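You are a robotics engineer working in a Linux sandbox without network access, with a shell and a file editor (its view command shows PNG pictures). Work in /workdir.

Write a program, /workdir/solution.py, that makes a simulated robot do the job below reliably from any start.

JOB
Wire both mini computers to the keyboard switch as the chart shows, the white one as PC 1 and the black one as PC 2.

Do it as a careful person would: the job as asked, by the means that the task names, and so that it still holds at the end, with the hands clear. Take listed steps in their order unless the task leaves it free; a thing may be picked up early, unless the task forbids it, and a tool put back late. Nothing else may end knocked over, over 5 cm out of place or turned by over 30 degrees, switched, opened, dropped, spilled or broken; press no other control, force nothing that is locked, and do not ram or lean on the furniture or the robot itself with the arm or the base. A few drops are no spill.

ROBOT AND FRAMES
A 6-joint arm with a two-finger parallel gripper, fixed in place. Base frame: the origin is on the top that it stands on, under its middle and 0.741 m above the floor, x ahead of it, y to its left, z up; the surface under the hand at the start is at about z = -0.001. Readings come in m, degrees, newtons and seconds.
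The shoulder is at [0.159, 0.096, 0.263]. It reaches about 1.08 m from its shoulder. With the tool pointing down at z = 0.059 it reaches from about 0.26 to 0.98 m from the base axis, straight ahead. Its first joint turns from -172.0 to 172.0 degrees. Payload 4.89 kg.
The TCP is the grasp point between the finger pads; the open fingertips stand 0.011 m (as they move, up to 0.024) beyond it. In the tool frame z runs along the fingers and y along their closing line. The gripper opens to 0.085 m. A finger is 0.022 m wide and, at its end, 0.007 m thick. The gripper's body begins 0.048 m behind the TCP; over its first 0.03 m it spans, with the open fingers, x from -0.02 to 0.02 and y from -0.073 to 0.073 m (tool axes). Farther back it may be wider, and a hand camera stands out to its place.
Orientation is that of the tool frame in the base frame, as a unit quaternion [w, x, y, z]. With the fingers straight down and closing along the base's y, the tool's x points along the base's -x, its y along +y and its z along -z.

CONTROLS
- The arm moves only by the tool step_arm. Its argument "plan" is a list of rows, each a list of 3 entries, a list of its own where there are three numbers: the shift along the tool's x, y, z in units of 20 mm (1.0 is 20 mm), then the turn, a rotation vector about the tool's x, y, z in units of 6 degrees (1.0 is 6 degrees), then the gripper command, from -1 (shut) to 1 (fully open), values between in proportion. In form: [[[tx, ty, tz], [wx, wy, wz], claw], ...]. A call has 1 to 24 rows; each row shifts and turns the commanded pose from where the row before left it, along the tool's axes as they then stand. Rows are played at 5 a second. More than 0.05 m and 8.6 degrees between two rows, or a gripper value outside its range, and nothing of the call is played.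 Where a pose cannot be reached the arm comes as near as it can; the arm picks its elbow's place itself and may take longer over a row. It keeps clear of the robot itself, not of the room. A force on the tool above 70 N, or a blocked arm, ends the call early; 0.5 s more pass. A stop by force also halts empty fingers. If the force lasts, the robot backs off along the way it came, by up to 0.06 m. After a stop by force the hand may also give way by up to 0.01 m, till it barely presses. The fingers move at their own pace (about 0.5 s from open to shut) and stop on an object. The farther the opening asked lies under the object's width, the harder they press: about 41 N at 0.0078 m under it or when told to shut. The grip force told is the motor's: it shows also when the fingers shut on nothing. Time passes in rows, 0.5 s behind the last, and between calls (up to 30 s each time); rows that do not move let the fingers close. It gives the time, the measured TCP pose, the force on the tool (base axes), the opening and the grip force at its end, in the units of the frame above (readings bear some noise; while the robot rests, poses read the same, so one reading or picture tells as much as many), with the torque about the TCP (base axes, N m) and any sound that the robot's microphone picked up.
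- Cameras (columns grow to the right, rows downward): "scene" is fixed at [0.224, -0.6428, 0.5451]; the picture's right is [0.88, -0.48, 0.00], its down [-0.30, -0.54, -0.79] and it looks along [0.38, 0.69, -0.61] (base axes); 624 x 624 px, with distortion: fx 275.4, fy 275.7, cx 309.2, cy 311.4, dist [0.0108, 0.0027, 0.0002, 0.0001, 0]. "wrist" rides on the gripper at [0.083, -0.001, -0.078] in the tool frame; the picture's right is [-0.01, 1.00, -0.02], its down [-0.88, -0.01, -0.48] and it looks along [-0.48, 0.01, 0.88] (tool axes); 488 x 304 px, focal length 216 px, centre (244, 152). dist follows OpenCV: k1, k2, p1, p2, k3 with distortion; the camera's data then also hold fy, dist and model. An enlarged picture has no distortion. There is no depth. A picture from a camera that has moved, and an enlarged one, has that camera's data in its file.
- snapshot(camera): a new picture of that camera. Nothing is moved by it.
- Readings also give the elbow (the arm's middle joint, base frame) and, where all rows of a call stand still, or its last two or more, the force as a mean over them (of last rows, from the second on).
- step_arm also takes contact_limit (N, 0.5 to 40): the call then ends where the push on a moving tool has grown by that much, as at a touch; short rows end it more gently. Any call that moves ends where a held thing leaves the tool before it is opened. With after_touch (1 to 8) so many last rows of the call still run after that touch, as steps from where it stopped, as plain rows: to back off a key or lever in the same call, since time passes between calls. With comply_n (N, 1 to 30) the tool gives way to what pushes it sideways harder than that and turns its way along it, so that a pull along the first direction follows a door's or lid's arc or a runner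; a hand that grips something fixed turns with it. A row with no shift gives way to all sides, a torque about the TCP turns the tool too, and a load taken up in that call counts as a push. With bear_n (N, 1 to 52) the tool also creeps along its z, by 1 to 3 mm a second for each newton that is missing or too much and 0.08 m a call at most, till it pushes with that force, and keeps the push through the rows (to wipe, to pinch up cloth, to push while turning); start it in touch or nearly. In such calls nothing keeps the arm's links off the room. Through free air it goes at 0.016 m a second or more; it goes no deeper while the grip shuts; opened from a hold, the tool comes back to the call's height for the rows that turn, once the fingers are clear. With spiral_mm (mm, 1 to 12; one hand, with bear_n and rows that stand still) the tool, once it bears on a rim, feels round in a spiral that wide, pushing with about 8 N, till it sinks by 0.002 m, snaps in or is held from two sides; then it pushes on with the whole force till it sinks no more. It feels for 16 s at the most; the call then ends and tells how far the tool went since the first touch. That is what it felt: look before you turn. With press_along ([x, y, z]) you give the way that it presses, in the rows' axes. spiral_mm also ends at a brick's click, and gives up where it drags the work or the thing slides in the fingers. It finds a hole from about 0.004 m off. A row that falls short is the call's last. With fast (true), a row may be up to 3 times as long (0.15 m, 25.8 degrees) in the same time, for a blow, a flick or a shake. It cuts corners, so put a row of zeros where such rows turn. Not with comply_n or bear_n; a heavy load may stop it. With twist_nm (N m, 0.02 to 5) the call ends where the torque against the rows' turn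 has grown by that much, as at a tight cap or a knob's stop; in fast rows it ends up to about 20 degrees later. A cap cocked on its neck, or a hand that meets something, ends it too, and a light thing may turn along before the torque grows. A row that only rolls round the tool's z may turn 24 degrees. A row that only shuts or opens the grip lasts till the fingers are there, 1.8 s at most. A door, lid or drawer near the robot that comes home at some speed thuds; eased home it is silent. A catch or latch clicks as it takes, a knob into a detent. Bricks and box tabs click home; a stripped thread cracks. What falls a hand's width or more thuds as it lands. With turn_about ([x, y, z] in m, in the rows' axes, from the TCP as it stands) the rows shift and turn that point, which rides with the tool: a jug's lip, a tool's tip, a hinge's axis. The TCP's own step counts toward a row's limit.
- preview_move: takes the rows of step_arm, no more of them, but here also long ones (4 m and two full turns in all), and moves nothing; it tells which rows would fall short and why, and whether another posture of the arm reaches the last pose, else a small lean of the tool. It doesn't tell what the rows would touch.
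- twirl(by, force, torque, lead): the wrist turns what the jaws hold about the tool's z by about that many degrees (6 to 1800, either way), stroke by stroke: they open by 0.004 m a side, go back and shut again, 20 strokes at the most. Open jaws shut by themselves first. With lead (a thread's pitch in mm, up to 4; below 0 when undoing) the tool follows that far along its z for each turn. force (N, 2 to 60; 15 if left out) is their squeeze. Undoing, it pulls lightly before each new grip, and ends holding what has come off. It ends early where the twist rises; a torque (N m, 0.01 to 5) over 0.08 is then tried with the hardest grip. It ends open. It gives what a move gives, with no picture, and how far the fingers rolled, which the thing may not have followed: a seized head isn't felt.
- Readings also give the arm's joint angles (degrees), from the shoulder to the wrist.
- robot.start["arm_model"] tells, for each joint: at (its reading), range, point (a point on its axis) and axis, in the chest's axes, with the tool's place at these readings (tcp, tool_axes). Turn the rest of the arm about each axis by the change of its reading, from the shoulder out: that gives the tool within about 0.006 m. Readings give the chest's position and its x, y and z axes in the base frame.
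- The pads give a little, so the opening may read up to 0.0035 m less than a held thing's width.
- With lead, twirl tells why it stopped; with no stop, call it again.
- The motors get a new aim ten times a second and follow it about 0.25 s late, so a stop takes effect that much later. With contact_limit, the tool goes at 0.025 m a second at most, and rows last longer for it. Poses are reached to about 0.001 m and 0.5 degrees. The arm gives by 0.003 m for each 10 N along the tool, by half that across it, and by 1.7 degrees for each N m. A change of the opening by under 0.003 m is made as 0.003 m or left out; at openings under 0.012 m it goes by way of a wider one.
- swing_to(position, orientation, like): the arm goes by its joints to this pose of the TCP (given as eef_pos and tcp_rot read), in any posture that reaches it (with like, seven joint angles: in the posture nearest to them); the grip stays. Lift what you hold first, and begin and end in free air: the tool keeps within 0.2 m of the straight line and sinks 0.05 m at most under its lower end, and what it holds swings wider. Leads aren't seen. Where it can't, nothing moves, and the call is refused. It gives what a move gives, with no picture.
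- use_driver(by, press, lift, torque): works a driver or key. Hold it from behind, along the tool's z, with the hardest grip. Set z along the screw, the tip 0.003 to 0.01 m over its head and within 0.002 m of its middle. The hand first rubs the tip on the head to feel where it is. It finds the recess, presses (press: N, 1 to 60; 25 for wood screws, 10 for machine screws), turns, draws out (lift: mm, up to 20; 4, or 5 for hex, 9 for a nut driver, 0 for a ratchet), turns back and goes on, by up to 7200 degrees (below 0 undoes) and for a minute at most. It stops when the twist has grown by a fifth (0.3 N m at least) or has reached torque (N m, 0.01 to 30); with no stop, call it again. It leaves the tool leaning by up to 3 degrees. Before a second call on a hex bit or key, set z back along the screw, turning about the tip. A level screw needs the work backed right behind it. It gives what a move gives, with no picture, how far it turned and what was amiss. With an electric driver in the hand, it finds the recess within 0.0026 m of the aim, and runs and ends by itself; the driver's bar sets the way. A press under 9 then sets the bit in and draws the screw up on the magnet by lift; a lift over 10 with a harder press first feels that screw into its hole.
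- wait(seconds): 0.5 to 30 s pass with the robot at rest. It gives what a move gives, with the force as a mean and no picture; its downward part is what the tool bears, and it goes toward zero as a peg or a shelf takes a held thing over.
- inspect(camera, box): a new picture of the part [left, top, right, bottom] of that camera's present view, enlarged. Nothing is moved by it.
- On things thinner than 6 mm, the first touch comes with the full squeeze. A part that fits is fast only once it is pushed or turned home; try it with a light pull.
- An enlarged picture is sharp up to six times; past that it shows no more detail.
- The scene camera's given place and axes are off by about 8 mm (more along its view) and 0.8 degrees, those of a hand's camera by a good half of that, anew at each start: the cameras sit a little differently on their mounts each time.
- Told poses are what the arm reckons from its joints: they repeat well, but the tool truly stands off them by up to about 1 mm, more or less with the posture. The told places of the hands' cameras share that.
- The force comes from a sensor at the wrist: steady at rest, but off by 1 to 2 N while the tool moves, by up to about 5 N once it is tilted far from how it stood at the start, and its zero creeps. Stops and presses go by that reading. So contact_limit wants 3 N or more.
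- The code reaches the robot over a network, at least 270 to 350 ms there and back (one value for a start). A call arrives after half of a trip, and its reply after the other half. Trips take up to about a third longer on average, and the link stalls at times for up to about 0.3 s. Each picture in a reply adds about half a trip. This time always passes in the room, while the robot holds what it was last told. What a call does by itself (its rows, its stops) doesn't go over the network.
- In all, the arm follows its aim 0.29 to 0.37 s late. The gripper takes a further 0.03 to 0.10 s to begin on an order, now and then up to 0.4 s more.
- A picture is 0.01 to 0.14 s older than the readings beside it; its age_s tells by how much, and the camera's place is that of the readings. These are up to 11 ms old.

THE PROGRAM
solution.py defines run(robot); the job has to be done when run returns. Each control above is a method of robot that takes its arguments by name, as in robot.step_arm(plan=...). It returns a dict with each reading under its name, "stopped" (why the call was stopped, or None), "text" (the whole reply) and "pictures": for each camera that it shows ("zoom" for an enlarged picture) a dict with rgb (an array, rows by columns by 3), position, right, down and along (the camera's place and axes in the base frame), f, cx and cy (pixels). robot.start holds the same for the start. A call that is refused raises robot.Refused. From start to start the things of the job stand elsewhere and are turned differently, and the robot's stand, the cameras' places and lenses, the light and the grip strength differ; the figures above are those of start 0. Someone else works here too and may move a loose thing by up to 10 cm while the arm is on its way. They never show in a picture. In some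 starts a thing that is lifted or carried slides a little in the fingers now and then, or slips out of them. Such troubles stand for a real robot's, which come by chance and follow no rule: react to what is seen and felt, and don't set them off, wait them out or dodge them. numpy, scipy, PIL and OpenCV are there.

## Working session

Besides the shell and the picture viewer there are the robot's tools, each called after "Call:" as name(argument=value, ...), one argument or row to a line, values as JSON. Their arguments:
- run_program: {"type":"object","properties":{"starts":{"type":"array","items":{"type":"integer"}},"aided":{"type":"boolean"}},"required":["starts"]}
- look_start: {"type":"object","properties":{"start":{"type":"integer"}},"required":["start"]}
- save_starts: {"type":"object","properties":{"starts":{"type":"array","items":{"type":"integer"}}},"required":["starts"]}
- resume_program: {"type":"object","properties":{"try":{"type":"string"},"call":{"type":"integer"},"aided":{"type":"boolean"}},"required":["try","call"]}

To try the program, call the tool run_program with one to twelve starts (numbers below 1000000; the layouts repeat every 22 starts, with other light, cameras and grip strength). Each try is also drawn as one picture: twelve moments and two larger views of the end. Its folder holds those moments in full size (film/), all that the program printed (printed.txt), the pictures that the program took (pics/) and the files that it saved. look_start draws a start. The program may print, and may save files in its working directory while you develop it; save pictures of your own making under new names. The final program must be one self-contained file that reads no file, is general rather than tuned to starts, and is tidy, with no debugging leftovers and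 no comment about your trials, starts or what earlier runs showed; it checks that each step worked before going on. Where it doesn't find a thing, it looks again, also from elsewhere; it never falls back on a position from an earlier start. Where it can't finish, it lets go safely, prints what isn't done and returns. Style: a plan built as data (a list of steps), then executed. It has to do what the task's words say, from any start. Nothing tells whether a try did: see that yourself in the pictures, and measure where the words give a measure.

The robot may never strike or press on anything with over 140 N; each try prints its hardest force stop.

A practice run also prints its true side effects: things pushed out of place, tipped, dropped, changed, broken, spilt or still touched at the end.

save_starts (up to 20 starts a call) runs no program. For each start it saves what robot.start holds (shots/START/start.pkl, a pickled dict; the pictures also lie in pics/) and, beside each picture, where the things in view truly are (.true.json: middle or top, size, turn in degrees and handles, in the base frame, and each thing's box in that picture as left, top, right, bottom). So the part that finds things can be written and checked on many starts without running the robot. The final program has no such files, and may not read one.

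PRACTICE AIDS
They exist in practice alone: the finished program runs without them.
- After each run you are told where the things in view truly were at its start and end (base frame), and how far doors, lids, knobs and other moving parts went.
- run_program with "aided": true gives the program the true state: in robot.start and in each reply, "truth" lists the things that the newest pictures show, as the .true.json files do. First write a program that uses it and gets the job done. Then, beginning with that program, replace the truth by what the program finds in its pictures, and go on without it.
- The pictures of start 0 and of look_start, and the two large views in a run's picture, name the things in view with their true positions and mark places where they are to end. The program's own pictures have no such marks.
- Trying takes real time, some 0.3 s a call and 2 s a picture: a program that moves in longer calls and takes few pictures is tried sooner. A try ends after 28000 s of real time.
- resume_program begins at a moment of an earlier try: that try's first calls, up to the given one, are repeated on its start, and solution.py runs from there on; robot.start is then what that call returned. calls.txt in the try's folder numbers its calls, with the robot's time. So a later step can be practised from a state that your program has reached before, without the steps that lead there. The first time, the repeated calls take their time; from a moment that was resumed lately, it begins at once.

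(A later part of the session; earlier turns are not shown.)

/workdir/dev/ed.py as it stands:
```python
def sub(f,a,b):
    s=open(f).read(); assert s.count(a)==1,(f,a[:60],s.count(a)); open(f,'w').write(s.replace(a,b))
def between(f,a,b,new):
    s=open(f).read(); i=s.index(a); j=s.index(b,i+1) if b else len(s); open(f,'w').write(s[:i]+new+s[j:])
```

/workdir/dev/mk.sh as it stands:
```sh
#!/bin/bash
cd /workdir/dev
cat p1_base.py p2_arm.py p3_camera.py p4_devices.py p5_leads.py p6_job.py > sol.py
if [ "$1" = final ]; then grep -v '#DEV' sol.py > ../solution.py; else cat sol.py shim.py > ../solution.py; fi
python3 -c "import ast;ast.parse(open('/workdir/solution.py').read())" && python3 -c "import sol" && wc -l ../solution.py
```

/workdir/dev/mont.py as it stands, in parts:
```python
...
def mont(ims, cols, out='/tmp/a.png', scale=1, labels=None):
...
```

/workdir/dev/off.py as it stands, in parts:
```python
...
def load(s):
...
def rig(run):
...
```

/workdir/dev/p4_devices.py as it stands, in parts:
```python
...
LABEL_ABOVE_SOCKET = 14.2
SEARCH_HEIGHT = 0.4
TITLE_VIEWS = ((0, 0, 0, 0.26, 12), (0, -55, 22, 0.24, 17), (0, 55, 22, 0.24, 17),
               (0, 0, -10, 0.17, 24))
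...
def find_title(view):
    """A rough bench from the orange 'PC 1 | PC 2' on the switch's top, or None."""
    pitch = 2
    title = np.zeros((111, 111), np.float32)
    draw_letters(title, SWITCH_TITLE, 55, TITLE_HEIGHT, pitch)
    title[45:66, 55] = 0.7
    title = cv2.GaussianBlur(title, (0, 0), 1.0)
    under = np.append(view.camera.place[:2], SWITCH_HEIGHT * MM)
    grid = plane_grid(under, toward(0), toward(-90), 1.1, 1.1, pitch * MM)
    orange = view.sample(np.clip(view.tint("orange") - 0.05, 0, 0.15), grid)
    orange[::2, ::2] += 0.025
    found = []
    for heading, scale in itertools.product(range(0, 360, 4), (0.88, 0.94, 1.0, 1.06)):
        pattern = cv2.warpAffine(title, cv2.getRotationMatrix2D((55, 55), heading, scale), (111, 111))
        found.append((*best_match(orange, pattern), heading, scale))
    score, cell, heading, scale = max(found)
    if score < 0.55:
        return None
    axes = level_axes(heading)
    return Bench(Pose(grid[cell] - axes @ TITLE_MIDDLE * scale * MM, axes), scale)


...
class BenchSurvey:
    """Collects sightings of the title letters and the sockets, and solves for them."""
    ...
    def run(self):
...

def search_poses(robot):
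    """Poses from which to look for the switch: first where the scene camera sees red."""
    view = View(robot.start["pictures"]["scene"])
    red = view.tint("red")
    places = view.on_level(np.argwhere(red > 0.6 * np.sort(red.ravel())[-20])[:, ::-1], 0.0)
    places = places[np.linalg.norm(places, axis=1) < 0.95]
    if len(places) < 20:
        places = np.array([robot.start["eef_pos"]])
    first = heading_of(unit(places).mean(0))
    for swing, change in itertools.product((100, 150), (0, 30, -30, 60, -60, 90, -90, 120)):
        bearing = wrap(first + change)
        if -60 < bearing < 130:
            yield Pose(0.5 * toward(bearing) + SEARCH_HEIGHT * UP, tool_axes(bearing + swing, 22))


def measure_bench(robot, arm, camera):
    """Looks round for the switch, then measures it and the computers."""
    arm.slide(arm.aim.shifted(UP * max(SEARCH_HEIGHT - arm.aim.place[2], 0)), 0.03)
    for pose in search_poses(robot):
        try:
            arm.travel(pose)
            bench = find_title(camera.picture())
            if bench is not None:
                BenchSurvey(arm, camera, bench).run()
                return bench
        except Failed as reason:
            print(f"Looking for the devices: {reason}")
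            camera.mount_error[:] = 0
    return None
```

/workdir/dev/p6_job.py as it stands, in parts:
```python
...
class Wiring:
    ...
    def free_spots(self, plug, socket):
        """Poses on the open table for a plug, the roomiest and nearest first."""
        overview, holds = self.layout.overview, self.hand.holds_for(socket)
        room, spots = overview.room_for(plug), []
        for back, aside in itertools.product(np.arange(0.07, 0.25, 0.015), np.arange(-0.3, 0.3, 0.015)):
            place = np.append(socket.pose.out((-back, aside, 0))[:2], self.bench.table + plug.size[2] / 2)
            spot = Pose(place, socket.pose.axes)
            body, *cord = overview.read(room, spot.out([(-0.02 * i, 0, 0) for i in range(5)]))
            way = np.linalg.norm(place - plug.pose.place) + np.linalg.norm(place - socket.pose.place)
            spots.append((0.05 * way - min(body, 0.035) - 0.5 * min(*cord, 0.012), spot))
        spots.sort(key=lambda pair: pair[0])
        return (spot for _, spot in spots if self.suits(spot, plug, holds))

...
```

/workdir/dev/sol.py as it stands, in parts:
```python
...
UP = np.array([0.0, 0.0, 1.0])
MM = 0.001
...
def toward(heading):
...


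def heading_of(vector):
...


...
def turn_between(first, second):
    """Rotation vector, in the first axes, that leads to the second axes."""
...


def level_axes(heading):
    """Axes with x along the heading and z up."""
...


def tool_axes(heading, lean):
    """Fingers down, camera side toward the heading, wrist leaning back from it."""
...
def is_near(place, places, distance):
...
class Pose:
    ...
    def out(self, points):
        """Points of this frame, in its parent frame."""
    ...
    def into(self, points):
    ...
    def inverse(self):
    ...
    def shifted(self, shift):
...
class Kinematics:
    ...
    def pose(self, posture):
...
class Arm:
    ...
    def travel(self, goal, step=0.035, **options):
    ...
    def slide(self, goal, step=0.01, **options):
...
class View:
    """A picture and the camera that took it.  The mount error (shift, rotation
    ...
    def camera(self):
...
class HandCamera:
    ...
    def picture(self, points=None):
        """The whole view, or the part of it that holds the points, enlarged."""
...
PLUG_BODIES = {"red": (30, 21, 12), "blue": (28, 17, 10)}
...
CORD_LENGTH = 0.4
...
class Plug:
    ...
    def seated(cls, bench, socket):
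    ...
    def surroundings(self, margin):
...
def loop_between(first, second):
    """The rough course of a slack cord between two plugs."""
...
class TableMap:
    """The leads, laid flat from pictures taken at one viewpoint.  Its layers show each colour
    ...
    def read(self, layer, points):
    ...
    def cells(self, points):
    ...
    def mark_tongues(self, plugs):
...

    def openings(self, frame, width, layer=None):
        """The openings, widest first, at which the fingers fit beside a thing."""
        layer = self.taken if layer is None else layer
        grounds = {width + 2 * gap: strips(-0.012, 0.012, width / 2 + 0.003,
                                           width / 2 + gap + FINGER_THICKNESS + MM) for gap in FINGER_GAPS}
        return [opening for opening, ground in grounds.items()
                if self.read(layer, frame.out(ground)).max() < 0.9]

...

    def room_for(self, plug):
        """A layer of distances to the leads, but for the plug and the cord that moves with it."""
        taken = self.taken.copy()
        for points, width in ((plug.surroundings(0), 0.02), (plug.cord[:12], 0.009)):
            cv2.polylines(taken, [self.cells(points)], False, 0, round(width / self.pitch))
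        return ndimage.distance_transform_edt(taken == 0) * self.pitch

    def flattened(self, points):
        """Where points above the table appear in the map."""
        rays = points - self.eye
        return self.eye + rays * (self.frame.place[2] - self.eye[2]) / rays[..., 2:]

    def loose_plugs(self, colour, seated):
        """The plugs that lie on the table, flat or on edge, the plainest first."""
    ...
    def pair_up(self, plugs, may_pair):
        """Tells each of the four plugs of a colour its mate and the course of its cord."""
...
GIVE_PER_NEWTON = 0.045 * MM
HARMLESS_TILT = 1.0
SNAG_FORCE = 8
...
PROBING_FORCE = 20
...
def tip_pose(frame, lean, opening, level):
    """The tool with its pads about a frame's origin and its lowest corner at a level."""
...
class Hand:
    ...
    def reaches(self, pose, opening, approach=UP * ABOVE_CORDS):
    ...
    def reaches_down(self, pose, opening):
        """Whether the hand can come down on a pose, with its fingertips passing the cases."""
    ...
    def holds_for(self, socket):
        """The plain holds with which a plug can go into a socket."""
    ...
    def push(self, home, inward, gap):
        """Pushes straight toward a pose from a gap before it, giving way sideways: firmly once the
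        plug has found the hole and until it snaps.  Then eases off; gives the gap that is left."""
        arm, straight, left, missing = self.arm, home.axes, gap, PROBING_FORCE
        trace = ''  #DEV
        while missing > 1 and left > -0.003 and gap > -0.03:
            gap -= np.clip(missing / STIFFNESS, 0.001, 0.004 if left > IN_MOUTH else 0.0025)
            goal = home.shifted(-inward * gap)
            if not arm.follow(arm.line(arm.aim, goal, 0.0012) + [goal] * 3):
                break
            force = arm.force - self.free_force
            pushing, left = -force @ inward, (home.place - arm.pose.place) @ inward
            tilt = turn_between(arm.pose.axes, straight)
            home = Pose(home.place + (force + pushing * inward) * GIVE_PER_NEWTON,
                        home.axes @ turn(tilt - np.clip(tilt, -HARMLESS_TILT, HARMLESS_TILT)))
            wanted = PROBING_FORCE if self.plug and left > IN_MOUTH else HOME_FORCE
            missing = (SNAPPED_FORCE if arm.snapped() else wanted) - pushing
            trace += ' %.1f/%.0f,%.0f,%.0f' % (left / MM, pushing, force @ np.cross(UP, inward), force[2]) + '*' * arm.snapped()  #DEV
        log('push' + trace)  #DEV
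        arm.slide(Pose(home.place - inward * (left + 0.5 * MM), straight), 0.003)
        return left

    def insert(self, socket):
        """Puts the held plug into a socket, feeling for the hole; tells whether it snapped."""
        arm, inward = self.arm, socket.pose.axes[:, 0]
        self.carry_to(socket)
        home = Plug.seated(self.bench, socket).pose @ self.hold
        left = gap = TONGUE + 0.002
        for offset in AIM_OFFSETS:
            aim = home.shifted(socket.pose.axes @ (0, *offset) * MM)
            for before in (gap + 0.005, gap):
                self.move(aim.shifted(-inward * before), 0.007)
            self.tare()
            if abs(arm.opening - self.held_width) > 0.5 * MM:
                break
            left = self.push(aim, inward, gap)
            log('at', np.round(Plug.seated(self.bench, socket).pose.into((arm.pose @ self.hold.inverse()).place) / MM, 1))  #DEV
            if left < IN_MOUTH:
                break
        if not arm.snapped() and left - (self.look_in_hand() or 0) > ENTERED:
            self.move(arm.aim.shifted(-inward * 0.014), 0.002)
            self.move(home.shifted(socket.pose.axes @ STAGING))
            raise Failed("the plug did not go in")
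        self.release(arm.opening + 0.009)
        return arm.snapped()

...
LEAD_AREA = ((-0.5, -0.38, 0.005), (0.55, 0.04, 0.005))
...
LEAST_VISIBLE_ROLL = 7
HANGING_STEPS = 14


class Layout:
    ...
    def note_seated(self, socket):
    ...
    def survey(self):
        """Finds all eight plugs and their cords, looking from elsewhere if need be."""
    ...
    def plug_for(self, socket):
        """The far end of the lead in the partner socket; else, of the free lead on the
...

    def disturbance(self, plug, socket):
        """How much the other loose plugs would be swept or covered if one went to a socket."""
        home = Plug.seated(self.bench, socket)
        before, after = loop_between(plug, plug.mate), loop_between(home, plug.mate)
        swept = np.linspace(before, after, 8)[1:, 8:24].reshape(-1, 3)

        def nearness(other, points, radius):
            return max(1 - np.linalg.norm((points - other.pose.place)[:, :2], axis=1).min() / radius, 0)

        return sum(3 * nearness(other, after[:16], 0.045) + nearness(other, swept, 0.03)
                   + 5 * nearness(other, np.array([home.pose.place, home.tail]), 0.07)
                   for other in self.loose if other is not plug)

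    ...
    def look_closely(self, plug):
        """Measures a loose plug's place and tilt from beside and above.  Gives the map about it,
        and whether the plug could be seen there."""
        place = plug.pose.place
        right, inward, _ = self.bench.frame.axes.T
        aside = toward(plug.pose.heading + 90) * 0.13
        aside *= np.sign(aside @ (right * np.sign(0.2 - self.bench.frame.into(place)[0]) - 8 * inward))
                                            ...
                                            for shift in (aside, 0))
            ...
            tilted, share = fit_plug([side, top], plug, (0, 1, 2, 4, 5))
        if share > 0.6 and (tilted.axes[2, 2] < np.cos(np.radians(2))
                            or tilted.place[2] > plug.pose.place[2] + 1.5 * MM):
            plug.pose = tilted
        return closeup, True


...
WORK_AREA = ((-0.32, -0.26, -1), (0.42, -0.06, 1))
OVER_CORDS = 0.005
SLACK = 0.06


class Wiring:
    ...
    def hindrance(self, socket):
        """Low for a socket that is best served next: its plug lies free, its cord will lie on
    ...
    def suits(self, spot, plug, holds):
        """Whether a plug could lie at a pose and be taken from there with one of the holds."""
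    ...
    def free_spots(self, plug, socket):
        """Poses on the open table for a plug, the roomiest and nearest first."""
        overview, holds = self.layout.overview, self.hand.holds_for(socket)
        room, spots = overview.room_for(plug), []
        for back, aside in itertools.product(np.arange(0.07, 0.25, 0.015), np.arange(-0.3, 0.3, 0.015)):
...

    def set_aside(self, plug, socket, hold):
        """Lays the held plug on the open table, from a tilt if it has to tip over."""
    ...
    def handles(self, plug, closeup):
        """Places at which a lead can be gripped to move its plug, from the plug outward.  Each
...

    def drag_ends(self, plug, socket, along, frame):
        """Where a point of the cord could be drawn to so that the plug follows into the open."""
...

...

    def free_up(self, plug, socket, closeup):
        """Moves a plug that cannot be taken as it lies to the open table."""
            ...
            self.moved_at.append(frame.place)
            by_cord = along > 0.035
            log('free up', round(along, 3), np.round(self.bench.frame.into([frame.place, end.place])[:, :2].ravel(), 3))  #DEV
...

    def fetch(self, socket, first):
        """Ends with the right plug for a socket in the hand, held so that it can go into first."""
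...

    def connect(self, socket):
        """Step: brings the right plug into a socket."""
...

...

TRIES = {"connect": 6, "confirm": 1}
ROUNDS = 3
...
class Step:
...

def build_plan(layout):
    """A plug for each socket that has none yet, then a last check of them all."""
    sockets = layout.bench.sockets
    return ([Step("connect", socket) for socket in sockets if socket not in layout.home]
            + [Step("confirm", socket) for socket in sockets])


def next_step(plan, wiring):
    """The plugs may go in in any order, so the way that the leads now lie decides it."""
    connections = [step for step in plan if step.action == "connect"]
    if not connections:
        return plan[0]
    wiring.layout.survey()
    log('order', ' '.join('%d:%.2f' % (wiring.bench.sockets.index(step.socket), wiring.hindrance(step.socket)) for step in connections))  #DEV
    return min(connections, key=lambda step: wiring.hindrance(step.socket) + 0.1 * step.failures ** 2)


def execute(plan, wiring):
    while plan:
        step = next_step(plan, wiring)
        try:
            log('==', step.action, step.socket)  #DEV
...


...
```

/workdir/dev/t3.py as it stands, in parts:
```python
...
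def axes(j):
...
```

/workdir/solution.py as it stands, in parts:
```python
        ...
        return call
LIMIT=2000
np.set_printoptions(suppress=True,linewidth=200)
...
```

View /tmp/a.png

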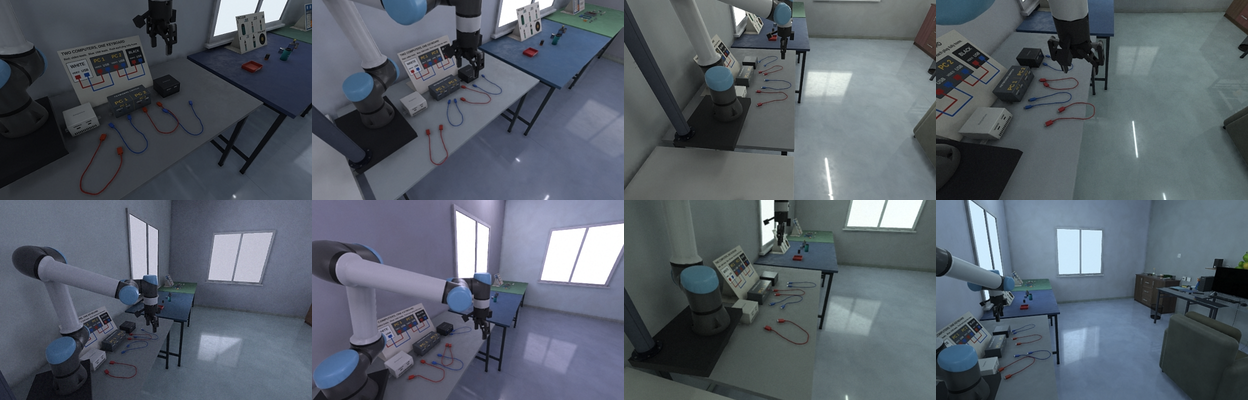

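```bash
cd /workdir/dev; python3 - <<'E'
from ed import *
between('p4_devices.py','def search_poses',None,'''def measure_bench(arm, camera):
    """Looks round for the switch, then measures it and the computers; None if that fails."""
    first = heading_of(arm.aim.place)
    arm.slide(arm.aim.shifted(UP * max(SEARCH_HEIGHT - arm.aim.place[2], 0)), 0.03)
    for swing, change in itertools.product(SEARCH_SWINGS, SEARCH_BEARINGS):
        bearing = first + change
        try:
            arm.travel(Pose(SEARCH_RADIUS * toward(bearing) + SEARCH_HEIGHT * UP,
                            tool_axes(bearing + swing, 25)), contact_limit=15)
            bench = find_title(camera.picture())
            if bench is not None:
                BenchSurvey(arm, camera, bench).run()
                return bench
        except Failed as reason:
            print(f"Looking for the devices: {reason}")
            camera.mount_error[:] = 0
    return None


''')
sub('p4_devices.py',"SEARCH_HEIGHT = 0.4\n","SEARCH_RADIUS = 0.5\nSEARCH_HEIGHT = 0.4\nSEARCH_BEARINGS = (-10, 10, 30, 50, 70, -35, -60)\nSEARCH_SWINGS = (100, 150)\n")
sub('p4_devices.py',"    if score < 0.55:\n        return None\n    axes = level_axes(heading)","    log('title %.2f' % score)  #DEV\n    if score < 0.65:\n        return None\n    axes = level_axes(heading)")
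sub('p6_job.py',"measure_bench(robot, arm, camera)","measure_bench(arm, camera)")
sub('p6_job.py',"self.held_width) > 0.5 * MM","self.held_width) > 0.8 * MM")
# give limit
sub('p6_job.py',"        arm, straight, left, missing = self.arm, home.axes, gap, PROBING_FORCE\n","        arm, straight, left, missing = self.arm, home, gap, PROBING_FORCE\n")
sub('p6_job.py','''            tilt = turn_between(arm.pose.axes, straight)
            home = Pose(home.place + (force + pushing * inward) * GIVE_PER_NEWTON,
''','''            tilt = turn_between(arm.pose.axes, straight.axes)
            give = home.place - straight.place + (force + pushing * inward) * GIVE_PER_NEWTON
            home = Pose(straight.place + np.clip(give, -MOST_GIVE, MOST_GIVE),
''')
sub('p6_job.py',"(left + 0.5 * MM), straight), 0.003)","(left + 0.5 * MM), straight.axes), 0.003)")
sub('p6_job.py',"HARMLESS_TILT = 1.0","MOST_GIVE = 0.0012\nHARMLESS_TILT = 1.0")
# tilt acceptance
sub('p6_job.py','''        if share > 0.6 and (tilted.axes[2, 2] < np.cos(np.radians(2))
                            or tilted.place[2] > plug.pose.place[2] + 1.5 * MM):
''','''        rise = tilted.place[2] - plug.pose.place[2]
        if share > 0.6 and rise > -2 * MM and (tilted.axes[2, 2] < np.cos(np.radians(2)) or rise > 1.5 * MM):
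''')
# room with reserved courses
between('p5_leads.py','    def room_for','    def flattened','''    def room_for(self, plug, courses):
        """A layer of distances to the leads and to the courses that cords are yet to take,
        but not to the plug and the cord that moves with it."""
        taken = self.taken.copy()
        for points, width in ((plug.surroundings(0), 0.02), (plug.cord[:12], 0.009)):
            cv2.polylines(taken, [self.cells(points)], False, 0, round(width / self.pitch))
        for course in courses:
            cv2.polylines(taken, [self.cells(course)], False, 1, round(0.02 / self.pitch))
        return ndimage.distance_transform_edt(taken == 0) * self.pitch

''')
sub('p6_job.py','''    def disturbance(self, plug, socket):''','''    def waiting(self):
        """The loose plugs, by their sockets."""
        plugs = {socket: self.plug_for(socket) for socket in self.bench.sockets if socket not in self.seated}
        return {socket: plug for socket, plug in plugs.items() if plug is not None}

    def course(self, plug, socket):
        """Where a plug and the near half of its cord will be once it is in a socket."""
        home = Plug.seated(self.bench, socket)
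        return np.vstack([home.pose.place, loop_between(home, plug.mate)[:16]])

    def room_for(self, plug):
        return self.overview.room_for(plug, [self.course(other, socket)
                                             for socket, other in self.waiting().items() if other is not plug])

    def buried_by(self, socket):
        """The sockets whose loose plugs would come to lie under the lead for a socket."""
        waiting = self.waiting()
        course = self.course(waiting.pop(socket), socket)[:, :2] if socket in waiting else []
        return [other for other, plug in waiting.items() if is_near(plug.pose.place[:2], course, BURIED)]

    def disturbance(self, plug, socket):''')
sub('p6_job.py',"HANGING_STEPS = 14\n","HANGING_STEPS = 14\nBURIED = 0.025\n")
sub('p6_job.py',"room, spots = overview.room_for(plug), []","room, spots = self.layout.room_for(plug), []")
E
./mk.sh; python3 - <<'E'
from off import *
import sol,glob,os
sol.log=lambda *a:None
# title scores with the new floor on past search pictures
for d in ['028_start29','028_start22','028_start25','028_start30']:
    log=pickle.load(open('/workdir/runs/%s/log.pkl'%d,'rb'))
    sol.log=lambda *a:print(*a,end='; ')
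    print(d,end=' ')
    for n,k,o in log[:22]:
        if n=='inspect' and k['box']==[0,0,488,304]: find_title(View(o['pictures']['zoom']))
    print()
E
```

```text
1859 ../solution.py
028_start29 title 0.47; 
028_start22 title 0.73; 
028_start25 title 0.40; title 0.40; title 0.39; title 0.39; title 0.42; title 0.23; title 0.15; title 0.10; title 0.31; title 0.84; 
028_start30 title 0.15; title 0.15; title 0.17; title 0.12; title 0.82; 
```

```bash
cd /workdir/dev; python3 - <<'E'
from ed import *
sub('p4_devices.py',"if score < 0.65:","if score < 0.6:")
between('p6_job.py','    def drag_ends','    def free_up','''    def may_drag(self, plug, along, end):
        """Whether a point of a cord can be drawn to a pose, on the table and with slack."""
        taut = plug.mate.socket and np.linalg.norm(end.place - plug.mate.tail) > CORD_LENGTH - along - SLACK / 2
        return not taut and LEAD_AREA[0][1] < self.bench.frame.into(end.place)[1] < WORK_AREA[1][1]

    def towing_ends(self, plug, socket, along, frame, room):
        """Where a point of the cord could be drawn to so that the plug follows into the open."""
        holds, ends = self.hand.holds_for(socket), []
        hanging = [point for seated in self.layout.seated.values() if seated.cord is not None
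                   for point in seated.cord[:HANGING_STEPS]]
        for swing, way in itertools.product(range(-60, 61, 20), (0.03, 0.05, 0.07, 0.1, 0.13)):
            axes = level_axes(heading_of(plug.pose.place - frame.place) + swing)
            spot = Pose(plug.pose.place - axes[:, 0] * way, axes)
            end = Pose(np.append(spot.out((-along, 0, 0))[:2], frame.place[2]), axes)
            crosses = any(is_near(point, hanging, 0.01) for point in np.linspace(frame.place, end.place, 10))
            cost = (0.06 * way + 5e-5 * abs(swing) + 0.015 * crosses
                    - min(self.layout.overview.read(room, [spot.place])[0], 0.035))
            if self.may_drag(plug, along, end):
                ends.append((cost, spot, end))
        ends.sort(key=lambda option: option[0])
        return (end for _, spot, end in ends if self.suits(spot, plug, holds))

    def parting_ends(self, plug, along, frame, room):
        """Where a point of the cord could be drawn to so that it parts from the other cords."""
        def roominess(end):
            return np.minimum(self.layout.overview.read(room, np.linspace(plug.tail, end.place, 12)), 0.025).sum()

        outward = heading_of(frame.place - plug.tail)
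        ends = (frame.shifted(0.05 * toward(outward + swing)) for swing in range(-90, 91, 30))
        return sorted((end for end in ends if self.may_drag(plug, along, end)), key=roominess, reverse=True)

    def lead_grips(self, plug, socket, closeup):
        """Ways to move a plug that have not been tried: the handle's distance along the lead and
        its frame, the tool in that frame, the opening, and where the frame is to be drawn to."""
        room = self.layout.room_for(plug)
        for towing, (along, frame, openings, level) in itertools.product((True, False), self.handles(plug, closeup)):
            for opening, lean, facing in itertools.product(openings[:1], (0, 15), (0, 180)):
                goal = tip_pose(frame @ Pose(axes=level_axes(facing)), lean, opening, level)
                if is_near(frame.place, self.moved_at, 0.012) or not self.hand.reaches_down(goal, opening):
                    continue
                if along < STIFF_END:
                    ends = [frame @ Pose((-along, 0, 0))]
                elif towing:
                    ends = self.towing_ends(plug, socket, along, frame, room)
                else:
                    ends = self.parting_ends(plug, along, frame, room)
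                grip = frame.inverse() @ goal
                end = next((end for end in ends if self.hand.reaches(end @ grip, opening)), None)
                if end is not None:
                    yield along, frame, grip, opening, end

'''.replace("openings[:1]","openings"))
sub('p6_job.py',"by_cord = along > 0.035","by_cord = along > STIFF_END")
sub('p6_job.py',"SLACK = 0.06\n","SLACK = 0.06\nSTIFF_END = 0.035\n")
sub('p6_job.py','''    def connect(self, socket):''','''    def move_aside(self, socket):
        """Step: lays the plug for a socket where no other lead will bury it."""
        self.set_aside(self.fetch(socket, socket), socket, self.hand.hold)

    def connect(self, socket):''')
sub('p6_job.py','TRIES = {"connect": 6, "confirm": 1}','TRIES = {"move_aside": 1, "connect": 6, "confirm": 1}')
between('p6_job.py','def build_plan','def execute','''def build_plan(layout):
    """A plug for each socket that has none yet, then a last check of them all."""
    sockets = layout.bench.sockets
    return ([Step(action, socket) for socket in sockets if socket not in layout.home
             for action in ("move_aside", "connect")] + [Step("confirm", socket) for socket in sockets])


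def next_step(plan, wiring):
    """The plugs may go in in any order, so the way that the leads now lie decides it.  A plug
    is moved aside only if the next connection would bury it."""
    steps = {action: [step for step in plan if step.action == action] for action in TRIES}
    if not steps["connect"]:
        return next(iter(steps["confirm"]), None)
    wiring.layout.survey()
    log('order', ' '.join('%d:%.2f' % (wiring.bench.sockets.index(step.socket), wiring.hindrance(step.socket)) for step in steps["connect"]))  #DEV
    best = min(steps["connect"], key=lambda step: wiring.hindrance(step.socket) + 0.1 * step.failures ** 2)
    buried = wiring.layout.buried_by(best.socket)
    return next((step for step in steps["move_aside"] if step.socket in buried), best)


''')
sub('p6_job.py','''    while plan:
        step = next_step(plan, wiring)
''','''    while (step := next_step(plan, wiring)) is not None:
''')
E
./mk.sh; python3 --version; cat > t7.py <<'E'
from off import *
import sol,time
sol.log=lambda *a:None; sol.dev_survey=lambda *a:None
def state(run,i,seated):
    b,log,V,arm,w=rig(run); L=w.layout
    for k in seated: L.note_seated(b.sockets[k])
    ov=L.overview=TableMap(b,[V(i-1),V(i)],LEAD_AREA,1.5*MM); L.loose=[]
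    for c in PLUG_BODIES:
        s=[p for p in L.seated.values() if p.colour==c]; l=ov.loose_plugs(c,s)[:4-len(s)]
        ov.pair_up(s+l,L.may_pair); L.loose+=l
    ov.mark_tongues(L.loose)
    return b,log,V,arm,w
if __name__=='__main__':
  ims=[]
  for run,i,seated,nxt in (('028_start26',551,(0,1,2,3,4,7),6),('028_start30',300,(0,1,2,3,4,7),6),('028_start26',360,(0,1,2,3),7),('028_start26',399,(0,1,2,3,7),4)):
    b,log,V,arm,w=state(run,i,seated); L=w.layout
    bu=L.buried_by(b.sockets[nxt]); print(run,[str(s) for s in bu])
    m=L.overview; im=np.ascontiguousarray(np.dstack([m.solid['red'],0*m.solid['blue'],m.solid['blue']])*255).astype(np.uint8)
    for s,p in L.waiting().items(): cv2.polylines(im,[m.cells(L.course(p,s))],False,(0,150,0))
    for s in bu:
        sp=next(w.free_spots(L.plug_for(s),s)); print(b.frame.into(sp.place)); cv2.circle(im,tuple(map(int,m.cells(sp.place[None])[0])),6,(255,255,0))
    ims.append(im[::-1,250:])
  for run,i,seated,nxt in (('028_start26',600,(0,1,2,3,4,6,7),5),('028_start26',698,(0,1,2,3,4,6,7),5),('028_start30',339,(0,1,2,3,4,6,7),5)):
    b,log,V,arm,w=state(run,i,seated); L=w.layout; m=L.overview
    im=np.ascontiguousarray(np.dstack([m.solid['red'],0*m.solid['blue'],m.solid['blue']])*255).astype(np.uint8)
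    t=time.time()
    for along,frame,grip,op,end in w.lead_grips(L.plug_for(b.sockets[nxt]),b.sockets[nxt],m):
        w.moved_at.append(frame.place); a,c=m.cells(np.array([frame.place,end.place])); cv2.arrowedLine(im,tuple(map(int,a)),tuple(map(int,c)),(0,255,0)); print('%.3f'%along,end=' ')
    print(time.time()-t)
    ims.append(im[::-1,250:])
  mont(ims,3,scale=0.85)
E
python3 t7.py
```

```text
1883 ../solution.py
Python 3.13.15
028_start26 ['the USB socket of PC 2']
[ 0.1488 -0.0703  0.0047]
028_start30 ['the USB socket of PC 2']
[ 0.0768 -0.0702  0.0049]
028_start26 []
028_start26 []
0.042 0.058 0.074 0.090 0.170 0.186 15.742461681365967
0.042 0.058 0.074 0.178 14.54950213432312
0.075 0.091 0.107 0.123 0.139 0.155 0.171 16.24333620071411
```

View /tmp/a.png

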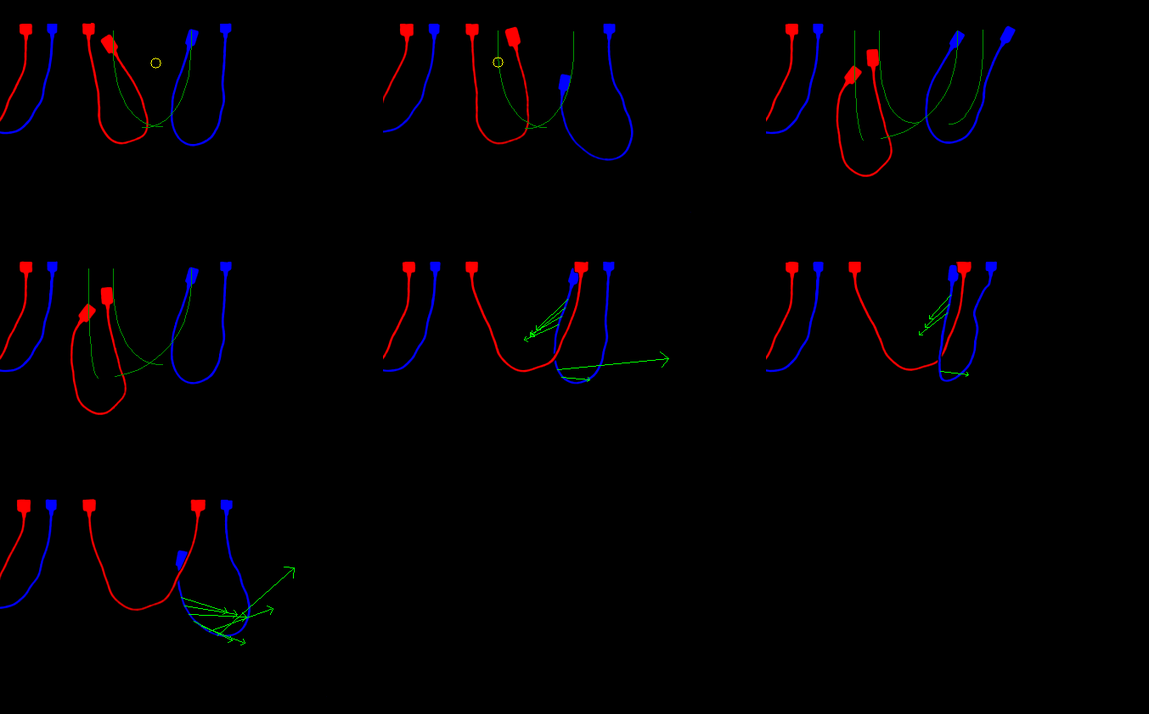

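```bash
cd /workdir/dev; python3 - <<'E'
from ed import *
sub('p6_job.py','''            spots.append((0.05 * way - min(body, 0.035) - 0.5 * min(*cord, 0.012), spot))''','''            path = [point for point in np.linspace(place, plug.pose.place, 80)
                    if np.linalg.norm(point - plug.pose.place) > 0.03]
            crosses = overview.read(overview.taken, path or [place]).max() > 0.5
            spots.append((0.05 * way + 0.015 * crosses - min(body, 0.035) - 0.5 * min(*cord, 0.012), spot))''')
sub('p6_job.py',"            if self.may_drag(plug, along, end):\n                ends.append","            if self.may_drag(plug, along, end) and np.linalg.norm(end.place - frame.place) < LONGEST_TOW:\n                ends.append")
sub('p6_job.py',"STIFF_END = 0.035\n","STIFF_END = 0.035\nLONGEST_TOW = 0.135\n")
E
./mk.sh; python3 t7.py; sed -i 's/^LIMIT=2000/LIMIT=1700/' ../solution.py
```

```text
1887 ../solution.py
028_start26 ['the USB socket of PC 2']
[ 0.1488 -0.0703  0.0047]
028_start30 ['the USB socket of PC 2']
[ 0.1518 -0.0702  0.0049]
028_start26 []
028_start26 []
0.042 0.058 0.074 0.090 0.170 0.186 16.777275800704956
0.042 0.058 0.074 0.178 15.586889028549194
0.075 0.091 0.107 0.123 0.139 0.155 0.171 19.027587890625
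```

Call:
run_program(
  starts=[26,29,30,44,46,47,48,49,50,51,53],
  aided=true,
)

```text
start 26: the program ran to its end; ended at 887 s after 458 calls; force stops 0; side effects: none; picture: runs/029_start26/film.png
truly, at the start (base frame, m): red video lead middle [0.38, -0.345, 0.002]; red video plug middle [0.298, -0.227, 0.005], turned 42.0 degrees; red video plug middle [0.378, -0.258, 0.005], turned 45.0 degrees; blue usb lead middle [0.44, -0.199, 0.002]; blue usb plug middle [0.369, -0.091, 0.004], turned 27.0 degrees; blue usb plug middle [0.417, -0.09, 0.004], turned 28.0 degrees; red video lead middle [0.556, -0.211, 0.002]; red video plug middle [0.528, -0.116, 0.005], turned -32.0 degrees; red video plug middle [0.56, -0.082, 0.005], turned 10.0 degrees; blue usb lead middle [0.718, -0.139, 0.002]; blue usb plug middle [0.705, -0.035, 0.004], turned -26.0 degrees; blue usb plug middle [0.793, -0.018, 0.004], turned -22.0 degrees
truly, at the end (base frame, m): red video lead middle [0.333, -0.167, 0.018]; red video plug middle [0.237, -0.065, 0.037], turned 7.0 degrees; red video plug middle [0.419, -0.047, 0.037], turned 5.0 degrees; blue usb lead middle [0.387, -0.161, 0.018]; blue usb plug middle [0.281, -0.059, 0.037], turned 5.0 degrees; blue usb plug middle [0.462, -0.042, 0.037], turned 5.0 degrees; red video lead middle [0.627, -0.139, 0.018]; red video plug middle [0.523, -0.037, 0.037], turned 5.0 degrees; red video plug middle [0.704, -0.02, 0.038], turned 5.0 degrees; blue usb lead middle [0.671, -0.134, 0.019]; blue usb plug middle [0.566, -0.032, 0.037], turned 6.0 degrees; blue usb plug middle [0.749, -0.014, 0.037], turned 5.0 degrees
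Done: all eight plugs are home.
real 789 cpu 47

start 29: the program ran to its end; ended at 774 s after 418 calls; force stops 0; side effects: none; picture: runs/029_start29/film.png
truly, at the start (base frame, m): red video lead middle [0.319, 0.325, -0.002]; red video plug middle [0.267, 0.219, 0.002], turned 163.0 degrees; red video plug middle [0.187, 0.298, 0.002], turned 109.0 degrees; blue usb lead middle [0.22, 0.392, -0.002]; blue usb plug middle [0.082, 0.37, 0.001], turned 90.0 degrees; blue usb plug middle [0.13, 0.476, 0.001], turned 67.0 degrees; red video lead middle [0.225, 0.638, -0.002]; red video plug middle [0.157, 0.575, 0.002], turned 94.0 degrees; red video plug middle [0.087, 0.6, 0.002], turned 119.0 degrees; blue usb lead middle [0.283, 0.791, -0.002]; blue usb plug middle [0.188, 0.701, 0.001], turned 110.0 degrees; blue usb plug middle [0.166, 0.78, 0.001], turned 115.0 degrees; wiring chart middle [-0.144, 0.562, 0.123], turned 90.0 degrees
truly, at the end (base frame, m): blue usb lead middle [0.211, 0.369, 0.015]; blue usb plug middle [0.096, 0.451, 0.034], turned 92.0 degrees; red video lead middle [0.203, 0.606, 0.014]; red video plug middle [0.095, 0.513, 0.034], turned 92.0 degrees; red video plug middle [0.088, 0.694, 0.034], turned 92.0 degrees; blue usb lead middle [0.2, 0.658, 0.015]; blue usb plug middle [0.093, 0.558, 0.034], turned 92.0 degrees; blue usb plug middle [0.085, 0.74, 0.034], turned 92.0 degrees; wiring chart middle [-0.144, 0.562, 0.123], turned 90.0 degrees
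Done: all eight plugs are home.
real 683 cpu 42

start 30: the program ran to its end; ended at 769 s after 417 calls; force stops 0; side effects: none; picture: runs/029_start30/film.png
truly, at the start (base frame, m): red video lead middle [0.409, 0.106, -0.003]; red video plug middle [0.277, 0.12, 0.0], turned 68.0 degrees; red video plug middle [0.336, 0.191, 0.0], turned 102.0 degrees; blue usb lead middle [0.377, 0.425, -0.003]; blue usb plug middle [0.331, 0.331, -0.001], turned 156.0 degrees; blue usb plug middle [0.262, 0.352, -0.001], turned 129.0 degrees; red video lead middle [0.384, 0.533, -0.003]; red video plug middle [0.28, 0.476, 0.0], turned 102.0 degrees; red video plug middle [0.256, 0.536, 0.0], turned 102.0 degrees; blue usb lead middle [0.471, 0.672, -0.003]; blue usb plug middle [0.354, 0.624, -0.001], turned 83.0 degrees; blue usb plug middle [0.355, 0.683, -0.001], turned 109.0 degrees; wiring chart middle [-0.006, 0.534, 0.126], turned 88.0 degrees
truly, at the end (base frame, m): red video lead middle [0.321, 0.242, 0.013]; red video plug middle [0.2, 0.177, 0.034], turned 83.0 degrees; red video plug middle [0.223, 0.357, 0.033], turned 82.0 degrees; blue usb lead middle [0.327, 0.296, 0.013]; blue usb plug middle [0.205, 0.224, 0.033], turned 83.0 degrees; blue usb plug middle [0.227, 0.402, 0.034], turned 83.0 degrees; red video lead middle [0.358, 0.54, 0.014]; red video plug middle [0.236, 0.465, 0.034], turned 83.0 degrees; red video plug middle [0.258, 0.643, 0.034], turned 83.0 degrees; blue usb lead middle [0.363, 0.594, 0.014]; blue usb plug middle [0.24, 0.51, 0.034], turned 83.0 degrees; blue usb plug middle [0.262, 0.69, 0.034], turned 83.0 degrees; wiring chart middle [-0.006, 0.534, 0.126], turned 88.0 degrees
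Done: all eight plugs are home.
real 701 cpu 46

start 44: the program ran to its end; ended at 909 s after 473 calls; force stops 0; side effects: none; picture: runs/029_start44/film.png
truly, at the start (base frame, m): red video lead middle [0.207, -0.296, 0.001]; red video plug middle [0.273, -0.165, 0.005], turned -43.0 degrees; red video plug middle [0.302, -0.268, 0.005], turned -16.0 degrees; blue usb lead middle [0.373, -0.242, 0.001]; blue usb plug middle [0.328, -0.122, 0.004], turned 10.0 degrees; blue usb plug middle [0.418, -0.127, 0.004], turned -15.0 degrees; red video lead middle [0.54, -0.247, 0.003]; red video plug middle [0.505, -0.127, 0.005], turned -12.0 degrees; red video plug middle [0.59, -0.138, 0.005], turned 2.0 degrees; blue usb lead middle [0.634, -0.324, 0.001]; blue usb plug middle [0.584, -0.196, 0.004], turned 11.0 degrees; blue usb plug middle [0.733, -0.23, 0.004], turned -31.0 degrees
truly, at the end (base frame, m): red video lead middle [0.284, -0.214, 0.017]; red video plug middle [0.206, -0.098, 0.036], turned -3.0 degrees; red video plug middle [0.39, -0.11, 0.036], turned -4.0 degrees; blue usb lead middle [0.34, -0.216, 0.017]; blue usb plug middle [0.251, -0.1, 0.036], turned -3.0 degrees; blue usb plug middle [0.433, -0.111, 0.036], turned -3.0 degrees; red video lead middle [0.58, -0.23, 0.018]; red video plug middle [0.493, -0.115, 0.036], turned -3.0 degrees; red video plug middle [0.675, -0.125, 0.036], turned -3.0 degrees; blue usb lead middle [0.625, -0.232, 0.017]; blue usb plug middle [0.536, -0.117, 0.036], turned -3.0 degrees; blue usb plug middle [0.72, -0.127, 0.036], turned -3.0 degrees; wiring chart middle [0.471, 0.138, 0.13], turned -3.0 degrees
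the video socket of PC 2: the plug slid in the fingers
Done: all eight plugs are home.
real 822 cpu 48

start 46: the program ran to its end; ended at 795 s after 415 calls; force stops 0; side effects: none; picture: runs/029_start46/film.png
truly, at the start (base frame, m): red video lead middle [0.197, -0.303, 0.002]; red video plug middle [0.216, -0.187, 0.006], turned -24.0 degrees; red video plug middle [0.288, -0.21, 0.006], turned -39.0 degrees; blue usb lead middle [0.405, -0.189, 0.002]; blue usb plug middle [0.45, -0.081, 0.005], turned -51.0 degrees; blue usb plug middle [0.487, -0.102, 0.005], turned -29.0 degrees; red video lead middle [0.633, -0.181, 0.002]; red video plug middle [0.536, -0.126, 0.006], turned 7.0 degrees; red video plug middle [0.62, -0.034, 0.006], turned 24.0 degrees; blue usb lead middle [0.77, -0.173, 0.002]; blue usb plug middle [0.692, -0.08, 0.005], turned 12.0 degrees; blue usb plug middle [0.826, -0.036, 0.005], turned -17.0 degrees; wiring chart middle [0.531, 0.204, 0.125], turned 2.0 degrees
truly, at the end (base frame, m): red video lead middle [0.328, -0.152, 0.017]; red video plug middle [0.238, -0.041, 0.038], turned 0.0 degrees; red video plug middle [0.422, -0.041, 0.037], turned 0.0 degrees; blue usb lead middle [0.38, -0.151, 0.019]; blue usb plug middle [0.284, -0.04, 0.037], turned 1.0 degrees; blue usb plug middle [0.466, -0.04, 0.038], turned 0.0 degrees; red video lead middle [0.62, -0.151, 0.018]; red video plug middle [0.527, -0.04, 0.038], turned 0.0 degrees; red video plug middle [0.708, -0.039, 0.038], turned 0.0 degrees; blue usb lead middle [0.663, -0.151, 0.019]; blue usb plug middle [0.57, -0.039, 0.038], turned 0.0 degrees; blue usb plug middle [0.753, -0.04, 0.038], turned -2.0 degrees; wiring chart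 middle [0.531, 0.204, 0.125], turned 2.0 degrees
Done: all eight plugs are home.
real 715 cpu 44

start 47: the program ran to its end; ended at 811 s after 417 calls; force stops 0; side effects: none; picture: runs/029_start47/film.png
truly, at the start (base frame, m): red video lead middle [0.277, 0.303, -0.005]; red video plug middle [0.185, 0.201, -0.002], turned 127.0 degrees; red video plug middle [0.15, 0.342, -0.002], turned 88.0 degrees; blue usb lead middle [0.298, 0.453, -0.005]; blue usb plug middle [0.18, 0.396, -0.003], turned 94.0 degrees; blue usb plug middle [0.185, 0.501, -0.003], turned 98.0 degrees; red video lead middle [0.219, 0.687, -0.005]; red video plug middle [0.16, 0.592, -0.002], turned 134.0 degrees; red video plug middle [0.11, 0.617, -0.002], turned 132.0 degrees; blue usb lead middle [0.159, 0.872, -0.005]; blue usb plug middle [0.13, 0.738, -0.003], turned 161.0 degrees; blue usb plug middle [0.067, 0.807, -0.003], turned 164.0 degrees
truly, at the end (base frame, m): blue usb lead middle [0.194, 0.368, 0.012]; blue usb plug middle [0.082, 0.461, 0.03], turned 92.0 degrees; red video lead middle [0.19, 0.613, 0.01]; red video plug middle [0.081, 0.521, 0.029], turned 91.0 degrees; red video plug middle [0.076, 0.704, 0.029], turned 91.0 degrees; blue usb lead middle [0.188, 0.654, 0.012]; blue usb plug middle [0.079, 0.564, 0.029], turned 91.0 degrees; blue usb plug middle [0.074, 0.749, 0.03], turned 92.0 degrees; wiring chart middle [-0.155, 0.468, 0.129], turned 93.0 degrees
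Done: all eight plugs are home.
real 745 cpu 40

start 48: the program ran to its end; ended at 820 s after 439 calls; force stops 0; side effects: none; picture: runs/029_start48/film.png
truly, at the start (base frame, m): red video lead middle [0.38, -0.345, 0.002]; red video plug middle [0.297, -0.227, 0.005], turned 43.0 degrees; red video plug middle [0.378, -0.259, 0.005], turned 47.0 degrees; blue usb lead middle [0.44, -0.199, 0.002]; blue usb plug middle [0.368, -0.092, 0.004], turned 28.0 degrees; blue usb plug middle [0.417, -0.09, 0.004], turned 28.0 degrees; red video lead middle [0.556, -0.212, 0.002]; red video plug middle [0.528, -0.117, 0.005], turned -33.0 degrees; red video plug middle [0.56, -0.082, 0.005], turned 9.0 degrees; blue usb lead middle [0.716, -0.138, 0.002]; blue usb plug middle [0.705, -0.037, 0.004], turned -29.0 degrees; blue usb plug middle [0.794, -0.017, 0.004], turned -25.0 degrees; wiring chart middle [0.372, 0.18, 0.125], turned -1.0 degrees
truly, at the end (base frame, m): red video lead middle [0.332, -0.167, 0.017]; red video plug middle [0.236, -0.065, 0.037], turned 6.0 degrees; red video plug middle [0.419, -0.049, 0.037], turned 5.0 degrees; blue usb lead middle [0.388, -0.161, 0.019]; blue usb plug middle [0.281, -0.06, 0.038], turned 6.0 degrees; blue usb plug middle [0.463, -0.042, 0.037], turned 5.0 degrees; red video lead middle [0.627, -0.139, 0.018]; red video plug middle [0.523, -0.038, 0.037], turned 5.0 degrees; red video plug middle [0.704, -0.02, 0.037], turned 6.0 degrees; blue usb lead middle [0.671, -0.134, 0.019]; blue usb plug middle [0.566, -0.032, 0.037], turned 6.0 degrees; blue usb plug middle [0.749, -0.014, 0.037], turned 5.0 degrees
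Done: all eight plugs are home.
real 750 cpu 47

start 49: the program ran to its end; ended at 881 s after 468 calls; force stops 0; side effects: none; picture: runs/029_start49/film.png
truly, at the start (base frame, m): red video lead middle [0.344, 0.036, -0.002]; red video plug middle [0.234, 0.079, 0.002], turned 21.0 degrees; red video plug middle [0.279, 0.145, 0.002], turned 56.0 degrees; blue usb lead middle [0.516, 0.25, -0.002]; blue usb plug middle [0.377, 0.217, 0.001], turned 101.0 degrees; blue usb plug middle [0.431, 0.276, 0.001], turned 130.0 degrees; red video lead middle [0.594, 0.343, -0.002]; red video plug middle [0.472, 0.366, 0.002], turned 62.0 degrees; red video plug middle [0.505, 0.43, 0.002], turned 62.0 degrees; blue usb lead middle [0.659, 0.329, -0.001]; blue usb plug middle [0.531, 0.373, 0.001], turned 59.0 degrees; blue usb plug middle [0.638, 0.464, 0.001], turned 20.0 degrees
truly, at the end (base frame, m): red video lead middle [0.344, 0.123, 0.015]; red video plug middle [0.199, 0.139, 0.035], turned 44.0 degrees; red video plug middle [0.331, 0.264, 0.035], turned 44.0 degrees; blue usb lead middle [0.371, 0.149, 0.015]; blue usb plug middle [0.233, 0.172, 0.035], turned 44.0 degrees; blue usb plug middle [0.364, 0.295, 0.034], turned 43.0 degrees; red video lead middle [0.55, 0.318, 0.015]; red video plug middle [0.41, 0.338, 0.035], turned 45.0 degrees; red video plug middle [0.539, 0.463, 0.035], turned 44.0 degrees; blue usb lead middle [0.587, 0.354, 0.015]; blue usb plug middle [0.442, 0.371, 0.035], turned 46.0 degrees; blue usb plug middle [0.572, 0.496, 0.035], turned 44.0 degrees
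the video socket of PC 1: the hand met something or lost its load
Done: all eight plugs are home.
real 771 cpu 54

start 50: the program ran to its end; ended at 872 s after 451 calls; force stops 0; side effects: none; picture: runs/029_start50/film.png
truly, at the start (base frame, m): red video lead middle [0.385, 0.095, -0.007]; red video plug middle [0.258, 0.112, -0.003], turned 87.0 degrees; red video plug middle [0.324, 0.211, -0.003], turned 43.0 degrees; blue usb lead middle [0.514, 0.126, -0.007]; blue usb plug middle [0.399, 0.173, -0.004], turned 51.0 degrees; blue usb plug middle [0.444, 0.229, -0.004], turned 51.0 degrees; red video lead middle [0.498, 0.197, -0.004]; red video plug middle [0.517, 0.318, -0.003], turned -27.0 degrees; red video plug middle [0.543, 0.302, -0.003], turned -13.0 degrees; blue usb lead middle [0.723, 0.478, -0.007]; blue usb plug middle [0.591, 0.452, -0.004], turned 84.0 degrees
truly, at the end (base frame, m): red video lead middle [0.349, 0.121, 0.035]; red video plug middle [0.21, 0.152, 0.03], turned 40.0 degrees; red video plug middle [0.35, 0.267, 0.03], turned 39.0 degrees; blue usb lead middle [0.387, 0.154, 0.01]; blue usb plug middle [0.245, 0.183, 0.03], turned 40.0 degrees; blue usb plug middle [0.384, 0.297, 0.03], turned 40.0 degrees; red video lead middle [0.572, 0.306, 0.009]; red video plug middle [0.433, 0.336, 0.03], turned 40.0 degrees; red video plug middle [0.572, 0.451, 0.03], turned 40.0 degrees; blue usb lead middle [0.607, 0.335, 0.011]; blue usb plug middle [0.467, 0.366, 0.03], turned 40.0 degrees; blue usb plug middle [0.607, 0.48, 0.03], turned 36.0 degrees
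the video socket of the black computer: the plug slid in the fingers
Done: all eight plugs are home.
real 800 cpu 72

start 51: the program ran to its end; ended at 768 s after 414 calls; force stops 0; side effects: none; picture: runs/029_start51/film.png
truly, at the start (base frame, m): red video lead middle [0.319, 0.325, -0.002]; red video plug middle [0.266, 0.218, 0.002], turned 162.0 degrees; red video plug middle [0.189, 0.297, 0.002], turned 111.0 degrees; blue usb lead middle [0.22, 0.393, -0.002]; blue usb plug middle [0.083, 0.37, 0.001], turned 89.0 degrees; blue usb plug middle [0.13, 0.476, 0.001], turned 67.0 degrees; red video lead middle [0.224, 0.638, -0.002]; red video plug middle [0.155, 0.572, 0.002], turned 96.0 degrees; red video plug middle [0.087, 0.6, 0.002], turned 119.0 degrees; blue usb lead middle [0.283, 0.79, -0.002]; blue usb plug middle [0.188, 0.701, 0.001], turned 110.0 degrees; blue usb plug middle [0.165, 0.78, 0.001], turned 114.0 degrees
truly, at the end (base frame, m): red video lead middle [0.212, 0.311, 0.015]; blue usb lead middle [0.21, 0.368, 0.015]; blue usb plug middle [0.096, 0.451, 0.034], turned 92.0 degrees; red video lead middle [0.203, 0.606, 0.014]; red video plug middle [0.095, 0.513, 0.034], turned 92.0 degrees; red video plug middle [0.088, 0.693, 0.035], turned 92.0 degrees; blue usb lead middle [0.199, 0.658, 0.015]; blue usb plug middle [0.092, 0.557, 0.034], turned 92.0 degrees; blue usb plug middle [0.085, 0.74, 0.034], turned 92.0 degrees; wiring chart middle [-0.144, 0.562, 0.123], turned 90.0 degrees
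Done: all eight plugs are home.
real 689 cpu 43

start 53: the program ran to its end; ended at 787 s after 415 calls; force stops 0; side effects: none; picture: runs/029_start53/film.png
truly, at the start (base frame, m): red video lead middle [0.223, 0.328, -0.006]; red video plug middle [0.156, 0.222, -0.002], turned 117.0 degrees; red video plug middle [0.101, 0.294, -0.002], turned 133.0 degrees; blue usb lead middle [0.323, 0.397, -0.006]; blue usb plug middle [0.175, 0.418, -0.003], turned 91.0 degrees; blue usb plug middle [0.261, 0.432, -0.003], turned 105.0 degrees; red video lead middle [0.256, 0.644, -0.006]; red video plug middle [0.165, 0.574, -0.002], turned 93.0 degrees; red video plug middle [0.12, 0.664, -0.002], turned 109.0 degrees; blue usb lead middle [0.193, 0.855, -0.006]; blue usb plug middle [0.105, 0.765, -0.003], turned 125.0 degrees; blue usb plug middle [0.085, 0.815, -0.003], turned 123.0 degrees; wiring chart middle [-0.144, 0.474, 0.125], turned 84.0 degrees
truly, at the end (base frame, m): red video lead middle [0.204, 0.361, 0.011]; red video plug middle [0.095, 0.266, 0.03], turned 92.0 degrees; red video plug middle [0.09, 0.449, 0.03], turned 92.0 degrees; blue usb lead middle [0.201, 0.406, 0.011]; blue usb plug middle [0.093, 0.311, 0.03], turned 92.0 degrees; blue usb plug middle [0.088, 0.493, 0.03], turned 92.0 degrees; red video lead middle [0.195, 0.643, 0.01]; red video plug middle [0.087, 0.554, 0.03], turned 92.0 degrees; red video plug middle [0.08, 0.736, 0.03], turned 92.0 degrees; blue usb lead middle [0.193, 0.694, 0.011]; blue usb plug middle [0.084, 0.598, 0.03], turned 92.0 degrees; blue usb plug middle [0.079, 0.781, 0.03], turned 91.0 degrees; wiring chart middle [-0.144, 0.474, 0.125], turned 84.0 degrees
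Done: all eight plugs are home.
real 721 cpu 45
```

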